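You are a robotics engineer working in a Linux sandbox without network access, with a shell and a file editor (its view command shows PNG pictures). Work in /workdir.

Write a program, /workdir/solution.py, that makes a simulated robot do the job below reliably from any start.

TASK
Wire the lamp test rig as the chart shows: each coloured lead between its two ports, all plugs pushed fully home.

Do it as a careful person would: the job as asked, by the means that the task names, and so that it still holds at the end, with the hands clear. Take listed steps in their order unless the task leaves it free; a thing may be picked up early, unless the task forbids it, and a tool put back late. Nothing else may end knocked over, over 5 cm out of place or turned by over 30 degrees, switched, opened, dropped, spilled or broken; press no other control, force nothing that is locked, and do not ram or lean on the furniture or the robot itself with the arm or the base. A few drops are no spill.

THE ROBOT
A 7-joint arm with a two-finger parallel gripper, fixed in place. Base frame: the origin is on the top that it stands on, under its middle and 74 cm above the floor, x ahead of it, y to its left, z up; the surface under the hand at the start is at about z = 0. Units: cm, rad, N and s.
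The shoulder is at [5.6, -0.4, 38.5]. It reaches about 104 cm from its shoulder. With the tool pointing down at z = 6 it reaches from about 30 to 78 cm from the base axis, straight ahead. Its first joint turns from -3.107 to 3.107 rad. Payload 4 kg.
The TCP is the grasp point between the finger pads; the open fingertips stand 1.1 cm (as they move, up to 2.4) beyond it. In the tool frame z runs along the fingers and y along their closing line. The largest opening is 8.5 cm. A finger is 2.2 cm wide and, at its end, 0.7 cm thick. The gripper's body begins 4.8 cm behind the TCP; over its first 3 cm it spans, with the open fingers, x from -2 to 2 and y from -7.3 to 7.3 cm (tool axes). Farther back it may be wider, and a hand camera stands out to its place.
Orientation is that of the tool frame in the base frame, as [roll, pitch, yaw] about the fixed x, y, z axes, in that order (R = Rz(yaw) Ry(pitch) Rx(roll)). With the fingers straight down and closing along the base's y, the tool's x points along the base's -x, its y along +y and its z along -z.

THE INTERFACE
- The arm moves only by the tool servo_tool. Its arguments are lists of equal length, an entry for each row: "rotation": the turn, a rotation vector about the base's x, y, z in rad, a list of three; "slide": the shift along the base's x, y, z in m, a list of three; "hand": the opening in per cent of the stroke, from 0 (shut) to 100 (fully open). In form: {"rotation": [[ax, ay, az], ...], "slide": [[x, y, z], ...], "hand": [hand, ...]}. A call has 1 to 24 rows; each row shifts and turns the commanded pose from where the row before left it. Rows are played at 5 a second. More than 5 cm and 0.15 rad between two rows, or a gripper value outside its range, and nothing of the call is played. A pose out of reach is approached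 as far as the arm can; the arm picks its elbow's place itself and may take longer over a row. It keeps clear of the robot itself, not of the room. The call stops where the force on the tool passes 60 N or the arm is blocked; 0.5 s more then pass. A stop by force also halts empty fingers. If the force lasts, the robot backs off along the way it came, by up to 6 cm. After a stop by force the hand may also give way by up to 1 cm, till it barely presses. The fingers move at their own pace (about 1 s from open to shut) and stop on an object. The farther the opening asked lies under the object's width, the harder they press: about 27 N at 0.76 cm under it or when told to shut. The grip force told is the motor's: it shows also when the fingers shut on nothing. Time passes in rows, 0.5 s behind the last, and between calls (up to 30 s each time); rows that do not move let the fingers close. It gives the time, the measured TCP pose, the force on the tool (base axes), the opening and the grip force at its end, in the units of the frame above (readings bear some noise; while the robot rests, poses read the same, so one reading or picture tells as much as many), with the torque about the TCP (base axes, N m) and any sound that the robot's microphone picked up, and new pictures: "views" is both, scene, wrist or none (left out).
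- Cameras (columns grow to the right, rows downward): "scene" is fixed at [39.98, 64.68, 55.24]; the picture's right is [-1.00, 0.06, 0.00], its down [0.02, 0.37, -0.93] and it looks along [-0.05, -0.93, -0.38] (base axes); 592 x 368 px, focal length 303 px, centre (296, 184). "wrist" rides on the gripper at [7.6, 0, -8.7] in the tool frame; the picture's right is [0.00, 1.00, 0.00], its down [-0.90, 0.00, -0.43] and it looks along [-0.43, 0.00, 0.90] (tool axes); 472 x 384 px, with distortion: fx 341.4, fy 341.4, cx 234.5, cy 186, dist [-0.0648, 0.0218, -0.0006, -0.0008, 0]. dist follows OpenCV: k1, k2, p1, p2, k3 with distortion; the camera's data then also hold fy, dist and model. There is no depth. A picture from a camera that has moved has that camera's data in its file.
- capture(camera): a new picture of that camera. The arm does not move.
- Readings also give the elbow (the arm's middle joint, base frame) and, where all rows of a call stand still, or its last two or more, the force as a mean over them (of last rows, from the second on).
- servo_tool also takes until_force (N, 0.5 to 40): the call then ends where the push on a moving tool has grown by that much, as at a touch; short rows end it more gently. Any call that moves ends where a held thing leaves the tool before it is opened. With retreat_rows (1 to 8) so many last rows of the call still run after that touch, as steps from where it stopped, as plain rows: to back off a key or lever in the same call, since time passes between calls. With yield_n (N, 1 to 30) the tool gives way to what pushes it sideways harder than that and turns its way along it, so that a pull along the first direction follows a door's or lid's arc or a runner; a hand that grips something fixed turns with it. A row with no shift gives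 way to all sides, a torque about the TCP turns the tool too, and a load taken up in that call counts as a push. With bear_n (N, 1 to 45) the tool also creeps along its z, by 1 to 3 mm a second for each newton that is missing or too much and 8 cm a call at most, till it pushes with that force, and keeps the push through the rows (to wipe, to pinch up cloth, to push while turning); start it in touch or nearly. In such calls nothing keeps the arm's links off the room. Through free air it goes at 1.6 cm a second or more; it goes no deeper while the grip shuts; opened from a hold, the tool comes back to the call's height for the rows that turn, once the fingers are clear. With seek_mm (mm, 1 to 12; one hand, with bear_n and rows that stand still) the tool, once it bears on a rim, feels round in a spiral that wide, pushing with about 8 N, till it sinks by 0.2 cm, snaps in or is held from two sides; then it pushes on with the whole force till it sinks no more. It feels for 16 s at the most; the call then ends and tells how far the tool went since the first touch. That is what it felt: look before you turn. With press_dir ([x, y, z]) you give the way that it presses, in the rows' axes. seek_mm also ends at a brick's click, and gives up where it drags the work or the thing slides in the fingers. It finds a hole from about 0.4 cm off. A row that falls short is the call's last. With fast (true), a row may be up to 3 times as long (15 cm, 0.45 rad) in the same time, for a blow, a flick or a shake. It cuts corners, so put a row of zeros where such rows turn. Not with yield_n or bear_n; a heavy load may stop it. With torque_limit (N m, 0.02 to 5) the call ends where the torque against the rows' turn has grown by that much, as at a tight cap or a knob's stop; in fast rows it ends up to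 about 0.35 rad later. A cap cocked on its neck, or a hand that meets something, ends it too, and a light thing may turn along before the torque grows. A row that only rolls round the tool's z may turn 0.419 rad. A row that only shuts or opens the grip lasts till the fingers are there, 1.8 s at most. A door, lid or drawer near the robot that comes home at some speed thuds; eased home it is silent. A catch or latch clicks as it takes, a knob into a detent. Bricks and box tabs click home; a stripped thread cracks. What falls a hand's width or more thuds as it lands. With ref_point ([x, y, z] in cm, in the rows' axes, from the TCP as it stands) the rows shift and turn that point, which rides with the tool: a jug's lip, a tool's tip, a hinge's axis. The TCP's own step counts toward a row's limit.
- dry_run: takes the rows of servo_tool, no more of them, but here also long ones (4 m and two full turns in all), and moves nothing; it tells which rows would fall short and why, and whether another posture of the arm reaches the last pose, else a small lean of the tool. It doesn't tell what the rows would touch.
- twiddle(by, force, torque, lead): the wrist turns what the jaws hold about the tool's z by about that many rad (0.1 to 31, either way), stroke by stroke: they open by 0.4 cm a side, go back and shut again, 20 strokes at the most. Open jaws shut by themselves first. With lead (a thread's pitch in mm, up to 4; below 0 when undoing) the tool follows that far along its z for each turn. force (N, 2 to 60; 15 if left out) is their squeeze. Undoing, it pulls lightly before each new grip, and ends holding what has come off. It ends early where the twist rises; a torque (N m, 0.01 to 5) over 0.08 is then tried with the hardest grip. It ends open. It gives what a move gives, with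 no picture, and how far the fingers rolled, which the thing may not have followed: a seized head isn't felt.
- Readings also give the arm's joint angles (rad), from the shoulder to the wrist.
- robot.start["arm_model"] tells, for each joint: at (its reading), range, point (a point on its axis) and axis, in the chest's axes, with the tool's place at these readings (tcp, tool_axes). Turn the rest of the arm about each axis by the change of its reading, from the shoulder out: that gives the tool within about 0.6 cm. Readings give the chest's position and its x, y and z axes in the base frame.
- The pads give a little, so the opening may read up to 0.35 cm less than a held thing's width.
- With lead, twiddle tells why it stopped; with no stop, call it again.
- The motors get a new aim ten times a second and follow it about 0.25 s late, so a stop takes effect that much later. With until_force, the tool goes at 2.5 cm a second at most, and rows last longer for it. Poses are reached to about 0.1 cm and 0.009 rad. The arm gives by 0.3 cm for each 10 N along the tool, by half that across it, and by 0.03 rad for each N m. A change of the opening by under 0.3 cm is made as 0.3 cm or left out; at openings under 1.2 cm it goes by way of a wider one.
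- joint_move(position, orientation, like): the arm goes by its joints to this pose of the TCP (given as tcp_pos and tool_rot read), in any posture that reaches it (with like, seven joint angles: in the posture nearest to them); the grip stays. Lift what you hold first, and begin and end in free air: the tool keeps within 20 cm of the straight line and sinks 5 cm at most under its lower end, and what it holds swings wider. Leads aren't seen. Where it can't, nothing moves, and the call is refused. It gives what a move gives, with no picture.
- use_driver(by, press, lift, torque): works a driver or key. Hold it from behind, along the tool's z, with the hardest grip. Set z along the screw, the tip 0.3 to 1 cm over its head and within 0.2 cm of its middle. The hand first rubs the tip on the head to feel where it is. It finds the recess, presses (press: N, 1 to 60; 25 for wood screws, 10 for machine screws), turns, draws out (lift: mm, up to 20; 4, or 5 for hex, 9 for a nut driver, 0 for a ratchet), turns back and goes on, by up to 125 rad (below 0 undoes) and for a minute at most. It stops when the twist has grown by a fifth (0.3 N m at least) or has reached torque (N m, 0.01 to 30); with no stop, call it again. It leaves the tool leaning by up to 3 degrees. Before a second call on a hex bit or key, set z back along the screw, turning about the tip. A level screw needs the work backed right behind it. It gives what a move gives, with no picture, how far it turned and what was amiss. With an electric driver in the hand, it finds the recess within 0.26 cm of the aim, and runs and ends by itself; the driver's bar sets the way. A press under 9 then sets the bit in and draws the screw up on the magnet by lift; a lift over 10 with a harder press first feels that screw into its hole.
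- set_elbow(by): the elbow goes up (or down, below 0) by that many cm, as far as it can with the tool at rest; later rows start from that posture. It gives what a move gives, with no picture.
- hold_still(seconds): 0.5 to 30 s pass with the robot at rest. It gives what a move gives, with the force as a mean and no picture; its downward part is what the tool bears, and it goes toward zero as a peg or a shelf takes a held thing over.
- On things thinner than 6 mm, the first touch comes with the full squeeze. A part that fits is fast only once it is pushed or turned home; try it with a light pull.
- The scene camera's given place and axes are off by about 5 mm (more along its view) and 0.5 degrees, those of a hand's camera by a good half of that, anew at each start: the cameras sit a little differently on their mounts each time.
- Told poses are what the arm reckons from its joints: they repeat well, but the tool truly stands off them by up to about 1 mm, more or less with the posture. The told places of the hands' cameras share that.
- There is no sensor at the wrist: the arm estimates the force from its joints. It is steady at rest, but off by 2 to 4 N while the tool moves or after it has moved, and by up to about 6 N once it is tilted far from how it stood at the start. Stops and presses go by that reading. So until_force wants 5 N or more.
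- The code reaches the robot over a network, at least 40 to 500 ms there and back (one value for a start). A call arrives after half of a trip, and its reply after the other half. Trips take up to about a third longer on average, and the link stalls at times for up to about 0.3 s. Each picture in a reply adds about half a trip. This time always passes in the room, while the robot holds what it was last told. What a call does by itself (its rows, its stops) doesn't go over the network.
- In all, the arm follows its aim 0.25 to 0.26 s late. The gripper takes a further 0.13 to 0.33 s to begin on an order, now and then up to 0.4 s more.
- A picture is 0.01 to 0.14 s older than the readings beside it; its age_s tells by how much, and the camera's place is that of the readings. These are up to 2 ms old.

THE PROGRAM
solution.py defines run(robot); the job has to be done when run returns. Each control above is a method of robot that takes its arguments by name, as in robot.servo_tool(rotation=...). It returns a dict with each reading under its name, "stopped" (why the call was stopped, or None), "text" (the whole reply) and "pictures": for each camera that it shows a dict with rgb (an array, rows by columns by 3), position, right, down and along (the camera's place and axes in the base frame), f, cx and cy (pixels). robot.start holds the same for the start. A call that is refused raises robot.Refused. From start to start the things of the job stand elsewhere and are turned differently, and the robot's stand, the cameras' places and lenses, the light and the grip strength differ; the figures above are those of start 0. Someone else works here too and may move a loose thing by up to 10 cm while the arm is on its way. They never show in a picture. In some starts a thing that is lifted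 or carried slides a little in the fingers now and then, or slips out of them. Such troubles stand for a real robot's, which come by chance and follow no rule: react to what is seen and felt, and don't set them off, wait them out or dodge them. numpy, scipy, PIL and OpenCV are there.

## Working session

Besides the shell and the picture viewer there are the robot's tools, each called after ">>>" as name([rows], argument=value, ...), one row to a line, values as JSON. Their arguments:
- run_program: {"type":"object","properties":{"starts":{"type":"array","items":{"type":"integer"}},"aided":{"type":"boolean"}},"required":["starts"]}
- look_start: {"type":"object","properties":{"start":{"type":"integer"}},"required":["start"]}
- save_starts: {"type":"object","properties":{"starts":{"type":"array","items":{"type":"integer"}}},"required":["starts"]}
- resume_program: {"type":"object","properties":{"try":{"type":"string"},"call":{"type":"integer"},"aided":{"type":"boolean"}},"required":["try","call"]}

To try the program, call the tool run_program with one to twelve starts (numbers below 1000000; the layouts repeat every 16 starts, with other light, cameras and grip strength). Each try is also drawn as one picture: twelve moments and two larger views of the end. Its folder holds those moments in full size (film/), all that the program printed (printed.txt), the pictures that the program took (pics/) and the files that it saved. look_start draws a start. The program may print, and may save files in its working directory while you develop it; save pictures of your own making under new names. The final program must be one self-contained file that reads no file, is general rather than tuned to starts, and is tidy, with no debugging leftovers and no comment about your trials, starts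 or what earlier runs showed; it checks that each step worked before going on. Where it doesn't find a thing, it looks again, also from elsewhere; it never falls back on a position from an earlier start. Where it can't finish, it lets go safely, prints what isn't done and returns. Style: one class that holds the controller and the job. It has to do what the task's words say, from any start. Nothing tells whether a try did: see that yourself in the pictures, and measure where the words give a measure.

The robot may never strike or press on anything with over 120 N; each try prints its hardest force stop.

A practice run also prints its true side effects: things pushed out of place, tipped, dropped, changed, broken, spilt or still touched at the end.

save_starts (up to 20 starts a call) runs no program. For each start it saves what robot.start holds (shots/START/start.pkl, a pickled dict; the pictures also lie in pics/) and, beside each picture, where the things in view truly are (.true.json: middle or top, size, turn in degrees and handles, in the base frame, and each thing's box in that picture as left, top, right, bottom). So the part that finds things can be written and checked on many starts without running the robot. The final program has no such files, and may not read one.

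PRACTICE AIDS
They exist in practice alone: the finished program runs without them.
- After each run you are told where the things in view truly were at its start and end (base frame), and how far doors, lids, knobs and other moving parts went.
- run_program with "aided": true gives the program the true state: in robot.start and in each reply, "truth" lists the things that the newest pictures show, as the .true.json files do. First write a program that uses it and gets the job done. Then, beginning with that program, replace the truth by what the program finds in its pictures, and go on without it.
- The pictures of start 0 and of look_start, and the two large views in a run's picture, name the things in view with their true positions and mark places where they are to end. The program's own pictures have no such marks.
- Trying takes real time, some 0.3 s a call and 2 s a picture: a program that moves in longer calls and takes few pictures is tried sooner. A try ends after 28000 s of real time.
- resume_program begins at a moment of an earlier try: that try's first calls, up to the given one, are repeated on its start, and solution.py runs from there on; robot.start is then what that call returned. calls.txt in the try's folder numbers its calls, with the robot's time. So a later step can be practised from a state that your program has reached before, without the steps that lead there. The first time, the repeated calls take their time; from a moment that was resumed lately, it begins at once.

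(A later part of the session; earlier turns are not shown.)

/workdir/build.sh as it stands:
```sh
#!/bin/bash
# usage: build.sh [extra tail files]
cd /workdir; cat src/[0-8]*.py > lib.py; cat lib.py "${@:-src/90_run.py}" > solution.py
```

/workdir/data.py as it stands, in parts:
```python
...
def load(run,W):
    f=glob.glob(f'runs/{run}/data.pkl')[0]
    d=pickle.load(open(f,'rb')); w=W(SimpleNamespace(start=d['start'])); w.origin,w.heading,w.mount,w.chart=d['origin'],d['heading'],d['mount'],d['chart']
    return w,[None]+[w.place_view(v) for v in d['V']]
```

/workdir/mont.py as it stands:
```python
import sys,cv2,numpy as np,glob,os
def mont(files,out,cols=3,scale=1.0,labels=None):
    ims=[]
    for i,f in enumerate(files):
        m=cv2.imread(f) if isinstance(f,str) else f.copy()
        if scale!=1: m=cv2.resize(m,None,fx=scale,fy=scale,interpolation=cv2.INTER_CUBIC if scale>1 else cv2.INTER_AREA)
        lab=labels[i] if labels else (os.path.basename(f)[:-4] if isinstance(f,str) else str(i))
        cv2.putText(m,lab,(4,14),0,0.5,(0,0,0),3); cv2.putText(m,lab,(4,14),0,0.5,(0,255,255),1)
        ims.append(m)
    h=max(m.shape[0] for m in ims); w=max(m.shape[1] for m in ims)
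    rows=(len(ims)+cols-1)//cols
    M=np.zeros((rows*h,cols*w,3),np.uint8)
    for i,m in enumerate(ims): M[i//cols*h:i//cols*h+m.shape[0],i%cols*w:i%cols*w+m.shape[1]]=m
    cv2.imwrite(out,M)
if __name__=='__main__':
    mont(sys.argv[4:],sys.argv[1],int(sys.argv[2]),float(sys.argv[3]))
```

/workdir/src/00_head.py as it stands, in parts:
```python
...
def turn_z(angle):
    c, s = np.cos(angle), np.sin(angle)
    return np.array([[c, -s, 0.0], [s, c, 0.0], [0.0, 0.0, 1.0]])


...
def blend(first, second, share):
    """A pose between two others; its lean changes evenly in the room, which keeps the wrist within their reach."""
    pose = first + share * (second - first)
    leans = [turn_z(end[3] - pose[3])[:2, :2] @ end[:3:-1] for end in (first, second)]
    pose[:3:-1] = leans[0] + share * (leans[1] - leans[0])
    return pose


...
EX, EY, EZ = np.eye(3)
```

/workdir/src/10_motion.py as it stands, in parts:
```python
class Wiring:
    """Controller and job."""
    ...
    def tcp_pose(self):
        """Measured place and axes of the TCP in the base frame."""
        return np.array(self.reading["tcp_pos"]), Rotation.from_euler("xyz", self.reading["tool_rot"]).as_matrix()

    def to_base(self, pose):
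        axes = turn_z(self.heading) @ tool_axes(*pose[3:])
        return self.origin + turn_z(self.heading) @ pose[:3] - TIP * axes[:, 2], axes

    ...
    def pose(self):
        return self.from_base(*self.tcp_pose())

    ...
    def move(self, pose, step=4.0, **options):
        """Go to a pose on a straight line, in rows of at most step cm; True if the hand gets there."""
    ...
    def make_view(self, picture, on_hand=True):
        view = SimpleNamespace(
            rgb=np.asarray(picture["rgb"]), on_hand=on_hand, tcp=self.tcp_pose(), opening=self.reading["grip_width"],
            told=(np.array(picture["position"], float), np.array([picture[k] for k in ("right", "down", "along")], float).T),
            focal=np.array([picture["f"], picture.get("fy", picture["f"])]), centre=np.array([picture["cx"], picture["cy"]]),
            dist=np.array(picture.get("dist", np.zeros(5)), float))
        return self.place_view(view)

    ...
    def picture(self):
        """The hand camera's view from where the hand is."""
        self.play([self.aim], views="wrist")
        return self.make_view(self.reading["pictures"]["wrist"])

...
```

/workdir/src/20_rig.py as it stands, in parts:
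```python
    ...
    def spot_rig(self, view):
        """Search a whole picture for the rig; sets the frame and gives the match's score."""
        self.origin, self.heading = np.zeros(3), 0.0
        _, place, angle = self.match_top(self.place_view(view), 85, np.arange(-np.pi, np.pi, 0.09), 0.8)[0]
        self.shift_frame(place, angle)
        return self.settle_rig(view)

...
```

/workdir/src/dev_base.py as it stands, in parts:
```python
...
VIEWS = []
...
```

View /workdir/v/a.png

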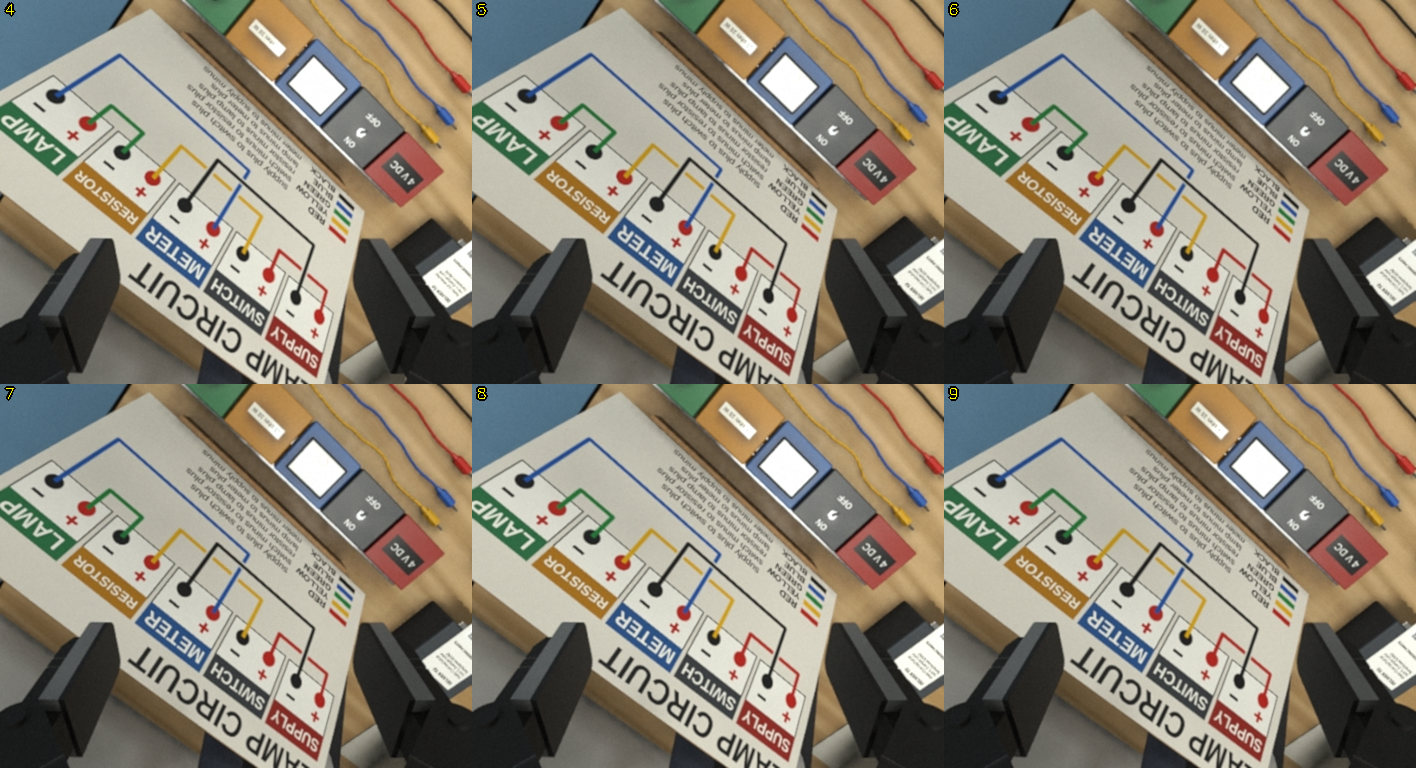

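View /workdir/runs/023_start6/film.png

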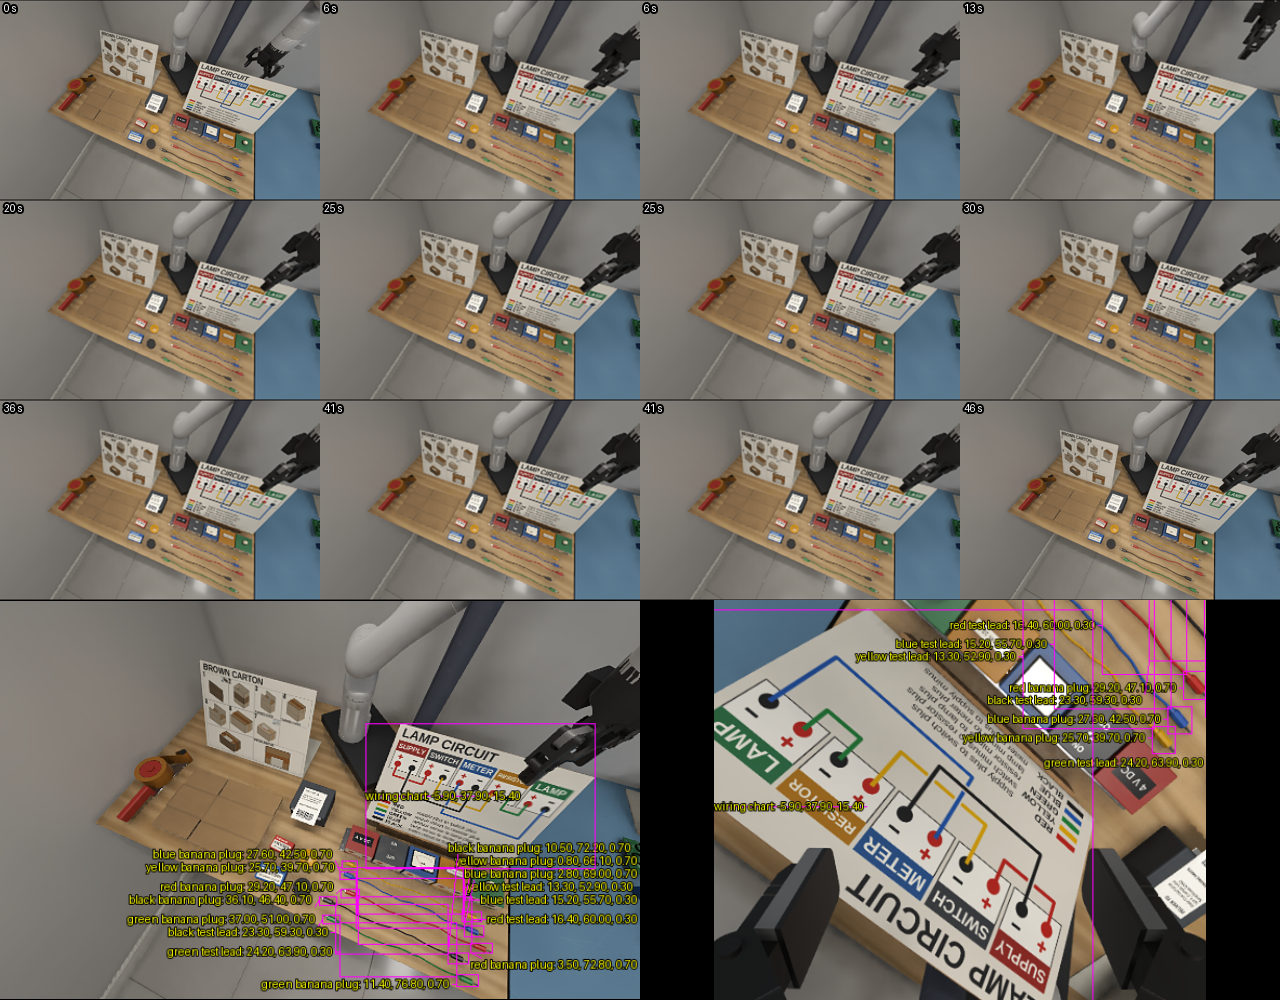

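```bash
cd /workdir && ls runs/023_start6 runs/023_start6/film | head -40; head -12 runs/023_start6/calls.txt | cut -c1-200; python - <<'E'
import pickle
s=pickle.load(open('shots/6/start.pkl','rb')); print(s['elbow'], s['text'][:600])
E
```

```text
runs/023_start6:
calls.txt
data.pkl
film
film.png
log.txt
pics
printed.txt
solution.py

runs/023_start6/film:
00_0s.png
01_6s.png
02_6s.png
03_13s.png
04_20s.png
05_25s.png
06_25s.png
07_30s.png
08_36s.png
09_41s.png
10_41s.png
11_46s.png
1 2.3 s servo_tool
2 5.7 s servo_tool
3 7.5 s servo_tool
4 8.3 s servo_tool
5 9.2 s servo_tool
6 10.1 s servo_tool
7 13.0 s servo_tool
8 14.9 s servo_tool
9 15.8 s servo_tool
10 17.7 s servo_tool
11 19.8 s servo_tool
12 20.8 s servo_tool
[-7.7, 9.6, 77.11] t: 0.0
tcp_pos: [-18.78, 32.67, 27.83]
tool_rot: [3.14, 0.0, -3.142]
force: [0.0, 0.0, 0.0]
torque: [0.0, 0.0, 0.0]
grip_width: 8.51
grip_force: 0.1
joint angles: [2.567, 0.401, 0.478, 1.84, -0.223, 0.951, 1.15]
elbow: [-7.7, 9.6, 77.11]
chest position: [-0.0, -0.0, 38.48]
chest axes: [[1.0, 0.0004, 0.0], [-0.0004, 1.0, 0.0], [0.0, 0.0, 1.0]]
```

```bash
cd /workdir && python - <<'E'
import cv2,numpy as np,pickle
from mont import mont
ims=[cv2.imread(f'runs/023_start6/film/{n}.png') for n in ('00_0s','01_6s','03_13s')]+[cv2.imread('shots/6/pics/000_scene.png') if cv2.imread('shots/6/pics/000_scene.png') is not None else cv2.cvtColor(pickle.load(open('shots/6/start.pkl','rb'))['pictures']['scene']['rgb'],cv2.COLOR_RGB2BGR)]
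print([i.shape for i in ims])
ims=[cv2.resize(i,(800,500),interpolation=cv2.INTER_CUBIC) for i in ims]
mont(ims,'v/a.png',2,1.0)
for k in range(16):
    s=pickle.load(open(f'shots/{k}/start.pkl','rb')); print(k,np.round(s['pictures']['scene']['position']),s['elbow'])
E
```

```text
[(400, 640, 3), (400, 640, 3), (400, 640, 3), (368, 592, 3)]
0 [40. 65. 55.] [14.6, -9.8, 78.49]
1 [22. 50. 71.] [22.1, 15.59, 74.09]
2 [40. 65. 71.] [17.0, -11.02, 77.6]
3 [40. 50. 71.] [25.07, 9.2, 74.8]
4 [40. 65. 55.] [22.2, 4.0, 77.1]
5 [22. 50. 71.] [30.59, -5.91, 72.08]
6 [40. 50. 71.] [-7.7, 9.6, 77.11]
7 [40. 65. 71.] [11.3, 14.3, 77.72]
8 [ 5. 50. 71.] [15.11, 9.3, 78.51]
9 [40. 65. 71.] [2.81, 22.68, 73.8]
10 [40. 50. 55.] [11.59, 13.89, 77.81]
11 [22. 65. 71.] [8.0, 19.59, 75.72]
12 [ 5. 65. 55.] [10.1, 18.88, 75.8]
13 [22. 50. 55.] [15.59, 4.1, 79.29]
14 [40. 50. 71.] [15.91, 9.39, 78.29]
15 [22. 65. 71.] [26.4, 5.91, 74.8]
```

View /workdir/v/a.png

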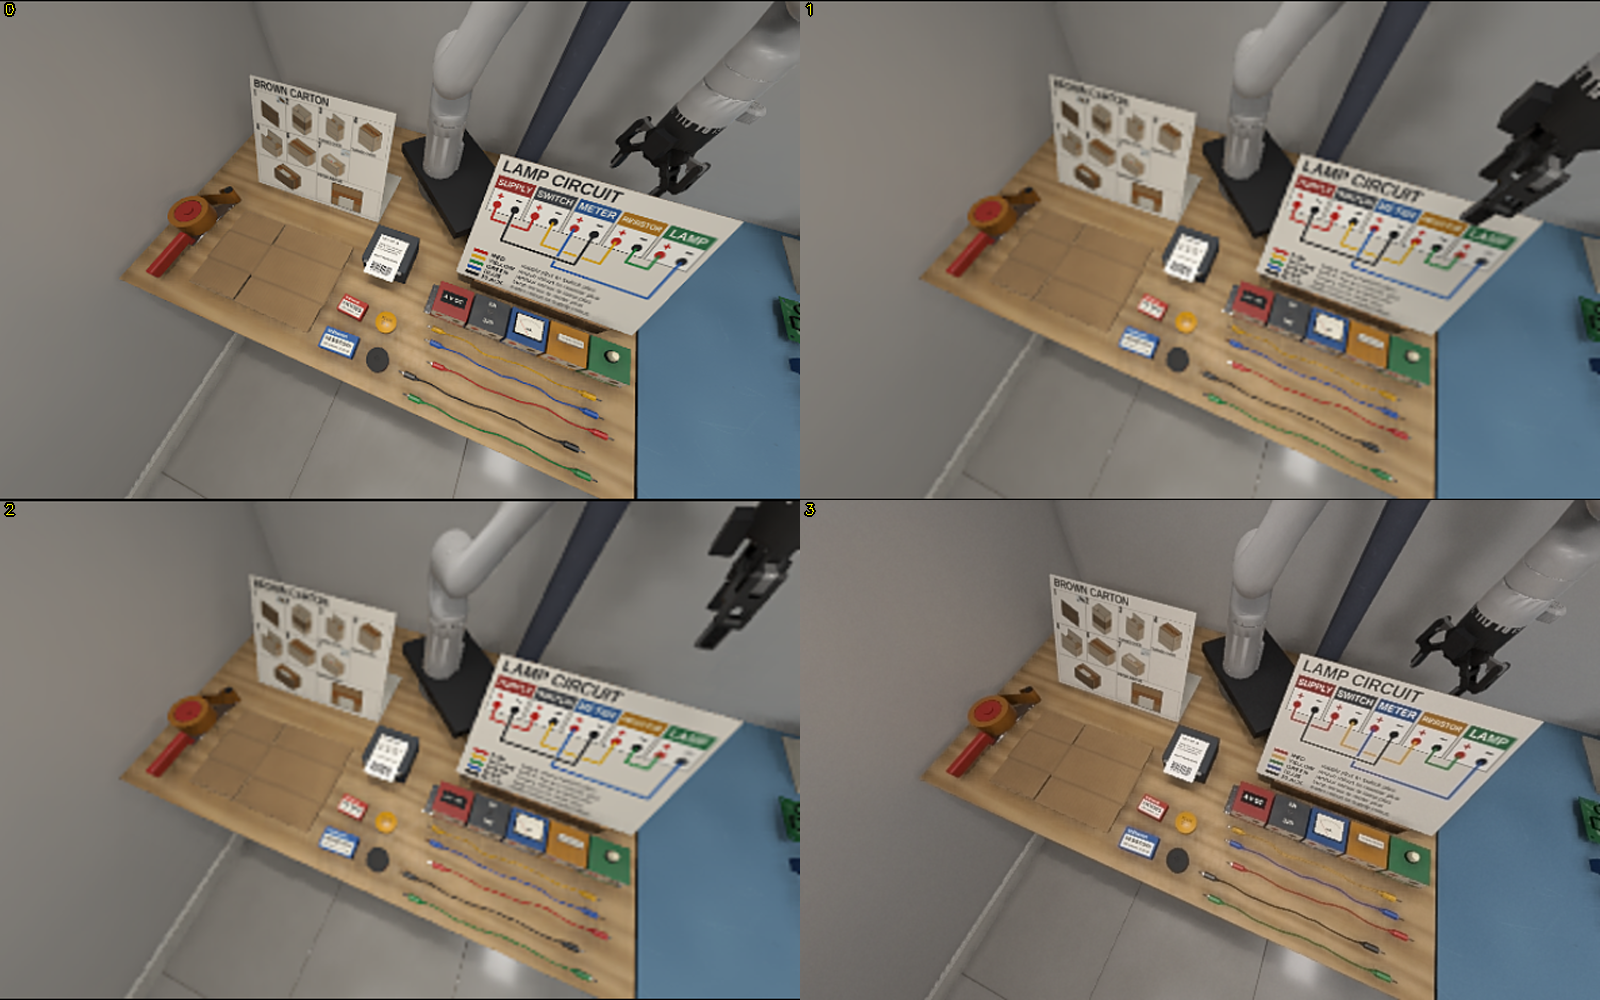

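```bash
cd /workdir && cat > src/dev_t.py <<'E'

def run(robot):
    w = Wiring(robot)
    w.spot_rig(w.make_view(robot.start["pictures"]["scene"], on_hand=False))
    def st(tag): print(tag, w.pose(), np.array(w.reading["joint angles"]), "elbow", turn_z(-w.heading) @ (w.reading["elbow"] - w.origin), [l for l in w.reading["text"].splitlines() if "short" in l or "row" in l])
    st("start")
    w.move(w.pose() + [0, 0, 40 - w.pose()[2], 0, 0, 0]); st("up")
    goal = np.array([6.0, 0, 40, 0, 0, 0]); s = w.pose()
    for k in range(1, 9):
        ok = w.move(blend(s, goal, k / 8)); st(f"{k} {ok}")
        if not ok:
            place, axes = w.to_base(goal); p0, a0 = w.tcp_pose()
            print(robot.dry_run(rotation=[Rotation.from_matrix(axes @ a0.T).as_rotvec().tolist()], slide=[((place - p0) / 100).tolist()], hand=[100])["text"])
            break
E
./build.sh src/dev_base.py src/dev_t.py
```

```text
(no output)
```

>>> run_program(starts=[6], aided=true)

```text
start 6: the program ran to its end; ended at 9 s after 7 calls; force stops 0; side effects: none; picture: runs/024_start6/film.png
truly, at the start (base frame, cm): red test lead middle [16.4, 60.0, 0.3]; red banana plug middle [29.2, 47.1, 0.7], turned 57.0 degrees; red banana plug middle [3.5, 72.8, 0.7], turned 51.0 degrees; yellow test lead middle [13.3, 52.9, 0.3]; yellow banana plug middle [25.7, 39.7, 0.7], turned -127.0 degrees; yellow banana plug middle [0.8, 66.1, 0.7], turned 10.0 degrees; green test lead middle [24.2, 63.9, 0.3]; green banana plug middle [37.0, 51.0, 0.7], turned 22.0 degrees; green banana plug middle [11.4, 76.8, 0.7], turned -7.0 degrees; blue test lead middle [15.2, 55.7, 0.3]; blue banana plug middle [27.6, 42.5, 0.7], turned -126.0 degrees; blue banana plug middle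 [2.8, 69.0, 0.7], turned -127.0 degrees; black test lead middle [23.3, 59.3, 0.3]; black banana plug middle [36.1, 46.4, 0.7], turned 22.0 degrees; black banana plug middle [10.5, 72.2, 0.7], turned -7.0 degrees; wiring chart middle [-5.9, 37.9, 15.4], turned 135.0 degrees
truly, at the end (base frame, cm): red test lead middle [16.4, 60.0, 0.3]; red banana plug middle [29.2, 47.1, 0.7], turned 57.0 degrees; red banana plug middle [3.5, 72.8, 0.7], turned 51.0 degrees; yellow test lead middle [13.3, 52.9, 0.3]; yellow banana plug middle [25.7, 39.7, 0.7], turned -127.0 degrees; yellow banana plug middle [0.8, 66.1, 0.7], turned 10.0 degrees; green test lead middle [24.2, 63.9, 0.3]; green banana plug middle [37.0, 51.0, 0.7], turned 22.0 degrees; green banana plug middle [11.4, 76.8, 0.7], turned -7.0 degrees; blue test lead middle [15.2, 55.7, 0.3]; blue banana plug middle [27.6, 42.5, 0.7], turned -126.0 degrees; blue banana plug middle [2.8, 69.0, 0.7], turned -127.0 degrees; black test lead middle [23.3, 59.3, 0.3]; black banana plug middle [36.1, 46.4, 0.7], turned 22.0 degrees; black banana plug middle [10.5, 72.2, 0.7], turned -7.0 degrees; wiring chart middle [-5.9, 37.9, 15.4], turned 135.0 degrees
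start [-34.11   7.66  25.43   2.36   0.    -0.  ] [ 2.57  0.4   0.48  1.84 -0.22  0.95  1.15] elbow [-42.43 -16.55  77.11] []
up [-34.04   7.63  39.99   2.36  -0.    -0.  ] [ 2.59  0.25  0.5   1.54 -0.12  1.38  1.05] elbow [-41.39 -22.49  79.2 ] []
1 True [-29.07   6.75  39.96   2.07  -0.     0.  ] [ 2.69  0.29  0.81  1.54 -0.21  1.4   0.98] elbow [-42.88 -21.    78.7 ] []
2 True [-24.07   5.65  39.99   1.77  -0.     0.  ] [ 2.72  0.37  1.08  1.53 -0.33  1.44  0.93] elbow [-44.25 -18.11  77.51] []
3 True [-19.06   4.82  40.04   1.48  -0.     0.  ] [ 2.66  0.48  1.29  1.49 -0.47  1.51  0.88] elbow [-44.58 -13.43  75.42] []
4 True [-13.97   3.75  39.92   1.18  -0.    -0.  ] [ 2.55  0.67  1.52  1.43 -0.67  1.65  0.85] elbow [-43.62  -6.81  71.21] []
5 False [-12.85   3.6   39.99   1.11  -0.    -0.01] [ 2.52  0.69  1.54  1.41 -0.69  1.67  0.82] elbow [-42.85  -5.87  70.48] ["out of reach, approached as far as the arm can: row 1 (row 1: the arm would meet the robot's body; short by 0.5 cm and 0.035 rad)"]
would fall short: row 1 (row 1: the arm would meet the robot's body; short by 19.1 cm and 1.1 rad; another posture of the arm reaches the last pose)
```

```bash
cd /workdir && python - <<'E'
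import cv2,numpy as np,pickle
from mont import mont
ks=(0,1,8,9,12,15,10,13,22)
ims=[cv2.cvtColor(pickle.load(open(f'shots/{k}/start.pkl','rb'))['pictures']['scene']['rgb'],cv2.COLOR_RGB2BGR) for k in ks]
mont(ims,'v/a.png',3,1.0,[str(k) for k in ks])
for k in (6,22,38):
    s=pickle.load(open(f'shots/{k}/start.pkl','rb')); print(k,np.round(s['pictures']['scene']['position']),s['tcp_pos'],s['joint angles'])
E
```

```text
6 [40. 50. 71.] [-18.78, 32.67, 27.83] [2.567, 0.401, 0.478, 1.84, -0.223, 0.951, 1.15]
22 [22. 65. 71.] [-1.06, 49.26, 31.66] [1.635, 0.524, -0.12, 1.456, 0.065, 1.164, 1.377]
38 [22. 50. 71.] [0.22, 44.67, 29.85] [1.6, 0.449, -0.138, 1.651, 0.07, 1.052, 1.382]
```

View /workdir/v/a.png

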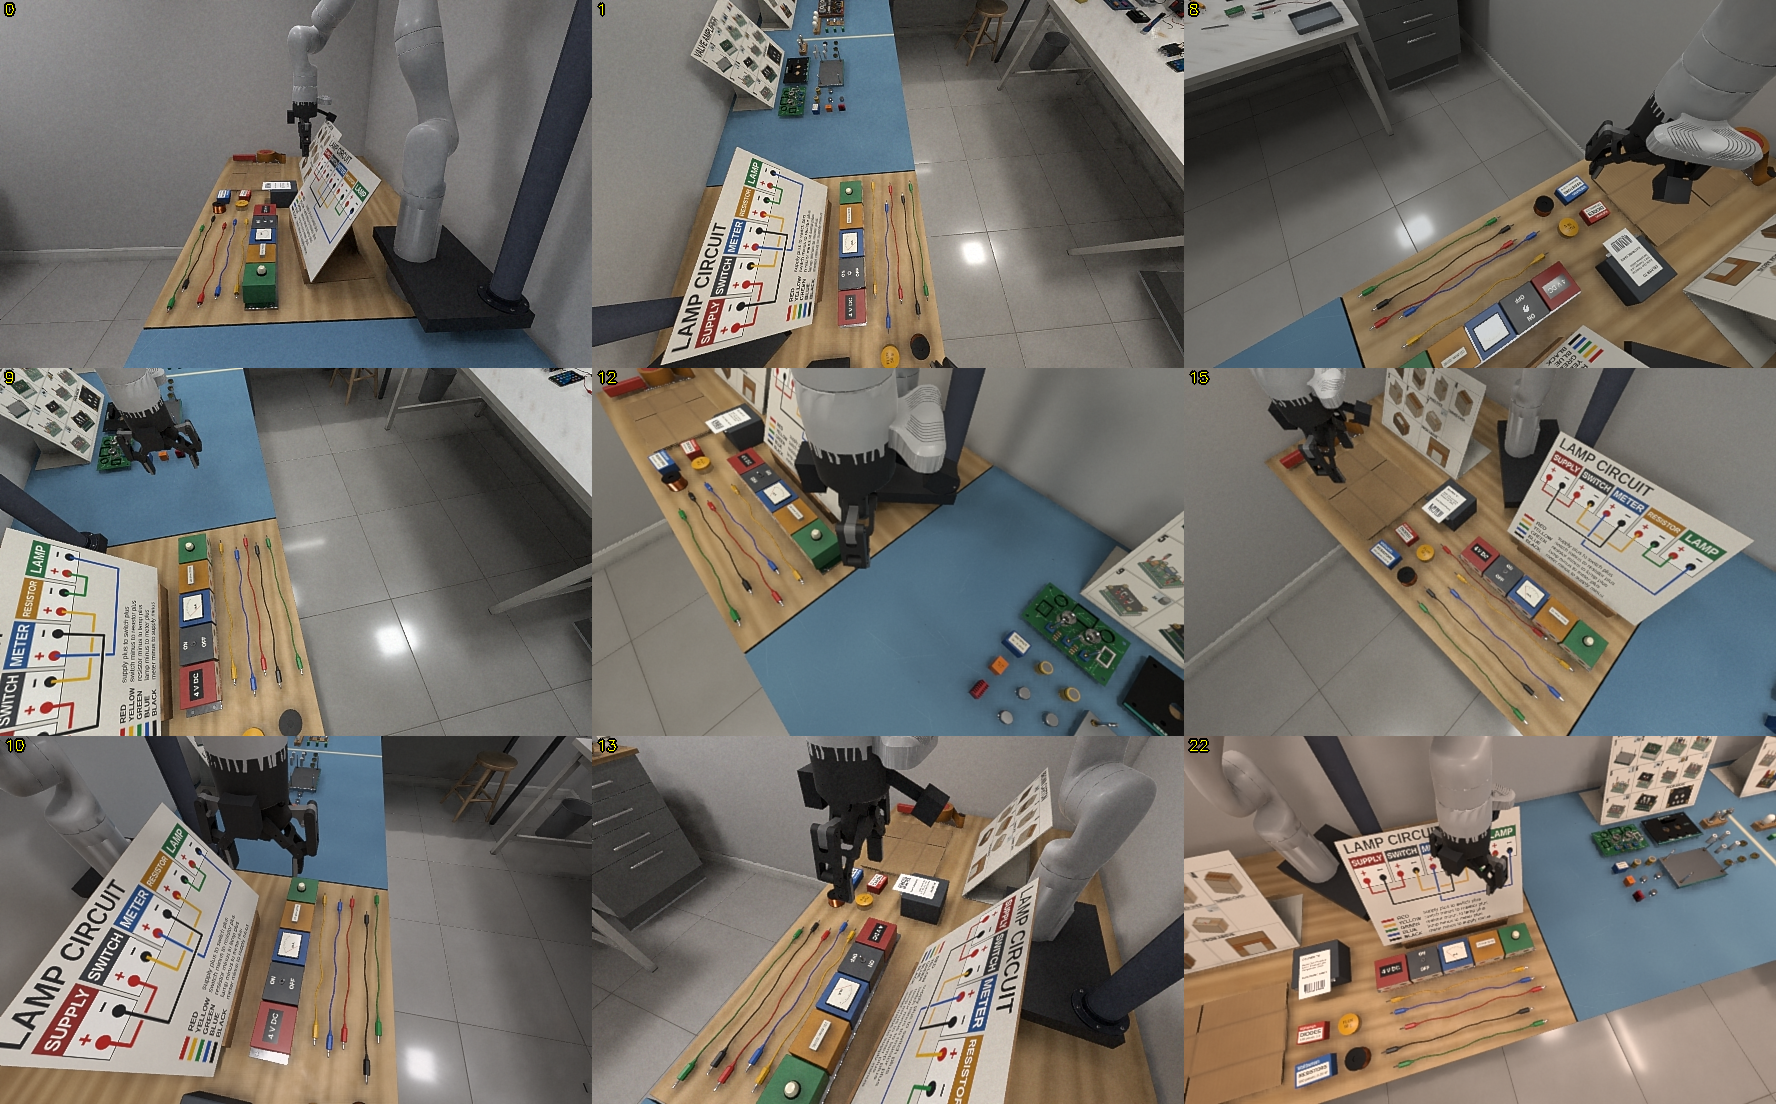

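```bash
cd /workdir && cat > src/dev_t.py <<'E'

def run(robot):
    w = Wiring(robot); cam = np.array(robot.start["pictures"]["scene"]["position"]); print(cam)
    for place in ([50, -10, 55], [55, 15, 50]):
        for target in ([0, 30, 75], cam + [-5, -5, 10]):
            d = np.array(target) - place; d = d / np.linalg.norm(d)
            best = None
            for up in (1, -1):
                right = np.cross(d, up * EZ); right /= np.linalg.norm(right); down = np.cross(d, right)
                axes = np.c_[right, down, d] @ np.array([[0, 1, 0], [-.9, 0, -.43], [-.43, 0, .9]])
                try:
                    w.reading = robot.joint_move(position=place, orientation=Rotation.from_matrix(axes).as_euler("xyz").tolist())
                except robot.Refused as e:
                    print("refused", place, up); continue
                w.aim = w.tcp_pose(); v = w.picture(); cv2.imwrite(f"up{len(VIEWS)}.png", v.rgb[::up, ::up, ::-1]); break
    pickle.dump(VIEWS, open("views.pkl", "wb"))
E
./build.sh src/dev_base.py src/dev_t.py
```

```text
(no output)
```

>>> run_program(starts=[0,2], aided=true)

```text
start 0: the program ran to its end; ended at 11 s after 10 calls; force stops 0; side effects: none; picture: runs/025_start0/film.png
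truly, at the start (base frame, cm): red test lead middle [59.0, -14.2, 0.3]; red banana plug middle [59.0, -32.4, 0.7], turned 12.0 degrees; red banana plug middle [59.0, 3.9, 0.7], turned 6.0 degrees; yellow test lead middle [51.0, -17.0, 0.3]; yellow banana plug middle [50.5, 1.1, 0.7], turned -32.0 degrees; green test lead middle [66.1, -13.1, 0.3]; green banana plug middle [66.5, -31.2, 0.7], turned -21.0 degrees; green banana plug middle [65.8, 5.0, 0.7], turned -51.0 degrees; blue test lead middle [55.5, -16.8, 0.3]; blue banana plug middle [55.6, -34.9, 0.7], turned -168.0 degrees; blue banana plug middle [55.4, 1.3, 0.7], turned -170.0 degrees; black test lead middle [64.1, -19.9, 0.3]; black banana plug middle [63.9, -38.0, 0.7], turned -23.0 degrees; black banana plug middle [64.2, -1.7, 0.7], turned -52.0 degrees; wiring chart middle [24.9, -17.9, 15.4], turned 95.0 degrees; address label middle [40.5, -52.5, 7.5], turned 90.0 degrees
truly, at the end (base frame, cm): red test lead middle [59.0, -14.2, 0.3]; red banana plug middle [59.0, 3.9, 0.7], turned 6.0 degrees; yellow test lead middle [51.0, -17.0, 0.3]; yellow banana plug middle [50.5, 1.1, 0.7], turned -32.0 degrees; green test lead middle [66.1, -13.1, 0.3]; green banana plug middle [65.8, 5.0, 0.7], turned -51.0 degrees; blue test lead middle [55.5, -16.8, 0.3]; blue banana plug middle [55.4, 1.3, 0.7], turned -170.0 degrees; black test lead middle [64.1, -19.9, 0.3]; black banana plug middle [64.2, -1.7, 0.7], turned -52.0 degrees
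[39.98 64.68 55.24]
refused [50, -10, 55] 1
refused [50, -10, 55] -1
refused [50, -10, 55] 1
refused [55, 15, 50] 1
refused [55, 15, 50] -1
refused [55, 15, 50] 1

start 2: the program ran to its end; ended at 6 s after 9 calls; force stops 0; side effects: none; picture: runs/025_start2/film.png
truly, at the start (base frame, cm): red test lead middle [59.0, -14.2, 0.3]; red banana plug middle [59.0, -32.4, 0.7], turned 12.0 degrees; red banana plug middle [59.0, 3.9, 0.7], turned 6.0 degrees; yellow test lead middle [51.5, -13.6, 0.3]; yellow banana plug middle [52.5, 4.5, 0.7], turned -36.0 degrees; green test lead middle [66.2, -15.4, 0.3]; green banana plug middle [66.0, -33.6, 0.7], turned -23.0 degrees; green banana plug middle [66.3, 2.7, 0.7], turned -52.0 degrees; blue test lead middle [55.5, -19.0, 0.3]; blue banana plug middle [55.4, -37.2, 0.7], turned -169.0 degrees; blue banana plug middle [55.7, -0.9, 0.7], turned -171.0 degrees; black test lead middle [62.2, -19.2, 0.3]; black banana plug middle [62.0, -37.3, 0.7], turned -23.0 degrees; black banana plug middle [62.4, -1.0, 0.7], turned -53.0 degrees; wiring chart middle [25.7, -18.1, 15.4], turned 84.0 degrees; address label middle [40.5, -52.5, 7.5], turned 90.0 degrees
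truly, at the end (base frame, cm): red test lead middle [59.0, -14.2, 0.3]; red banana plug middle [59.0, 3.9, 0.7], turned 6.0 degrees; yellow test lead middle [51.5, -13.6, 0.3]; yellow banana plug middle [52.5, 4.5, 0.7], turned -36.0 degrees; green test lead middle [66.2, -15.4, 0.3]; green banana plug middle [66.3, 2.7, 0.7], turned -52.0 degrees; blue test lead middle [55.5, -19.0, 0.3]; black test lead middle [62.2, -19.2, 0.3]
[40.03 64.68 71.22]
refused [50, -10, 55] 1
refused [50, -10, 55] -1
refused [50, -10, 55] 1
refused [55, 15, 50] 1
refused [55, 15, 50] -1
refused [55, 15, 50] 1
refused [55, 15, 50] -1
```

```bash
cd /workdir && ls && ls runs | tail -8 && ls runs/025_start0 runs/025_start2 && wc -l src/*.py
```

```text
base_dev.py
build.sh
crop.py
data.py
geo.py
held.pkl
kin.py
lg.sh
lib.py
mk_held.py
mont.py
old
pics
runs
shots
show.py
sm.py
solution.py
src
start0
t_coarse.py
t_h2.py
t_h3.py
t_held.py
t_insp.py
t_insp2.py
t_plan.py
t_plugs.py
t_ports.py
t_shape.py
t_shape2.py
t_view.py
t_x.py
t_zoom.py
truth.py
v
022_start14
022_start3
022_start5
022_start6
023_start6
024_start6
025_start0
025_start2
runs/025_start0:
calls.txt
film
film.png
pics
printed.txt
solution.py
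up1.png
up2.png
views.pkl

runs/025_start2:
calls.txt
film
film.png
pics
printed.txt
solution.py
up1.png
views.pkl
  152 src/00_head.py
  159 src/10_motion.py
   71 src/20_rig.py
   45 src/25_ports.py
   52 src/30_chart.py
  132 src/40_bench.py
   65 src/45_measure.py
  153 src/50_grasp.py
   97 src/60_handle.py
  121 src/70_insert.py
  153 src/80_job.py
   31 src/dev_base.py
    3 src/dev_cap.py
   45 src/dev_collect.py
   15 src/dev_proud.py
   18 src/dev_pull.py
   37 src/dev_run.py
   17 src/dev_seek.py
   16 src/dev_t.py
 1382 total
```

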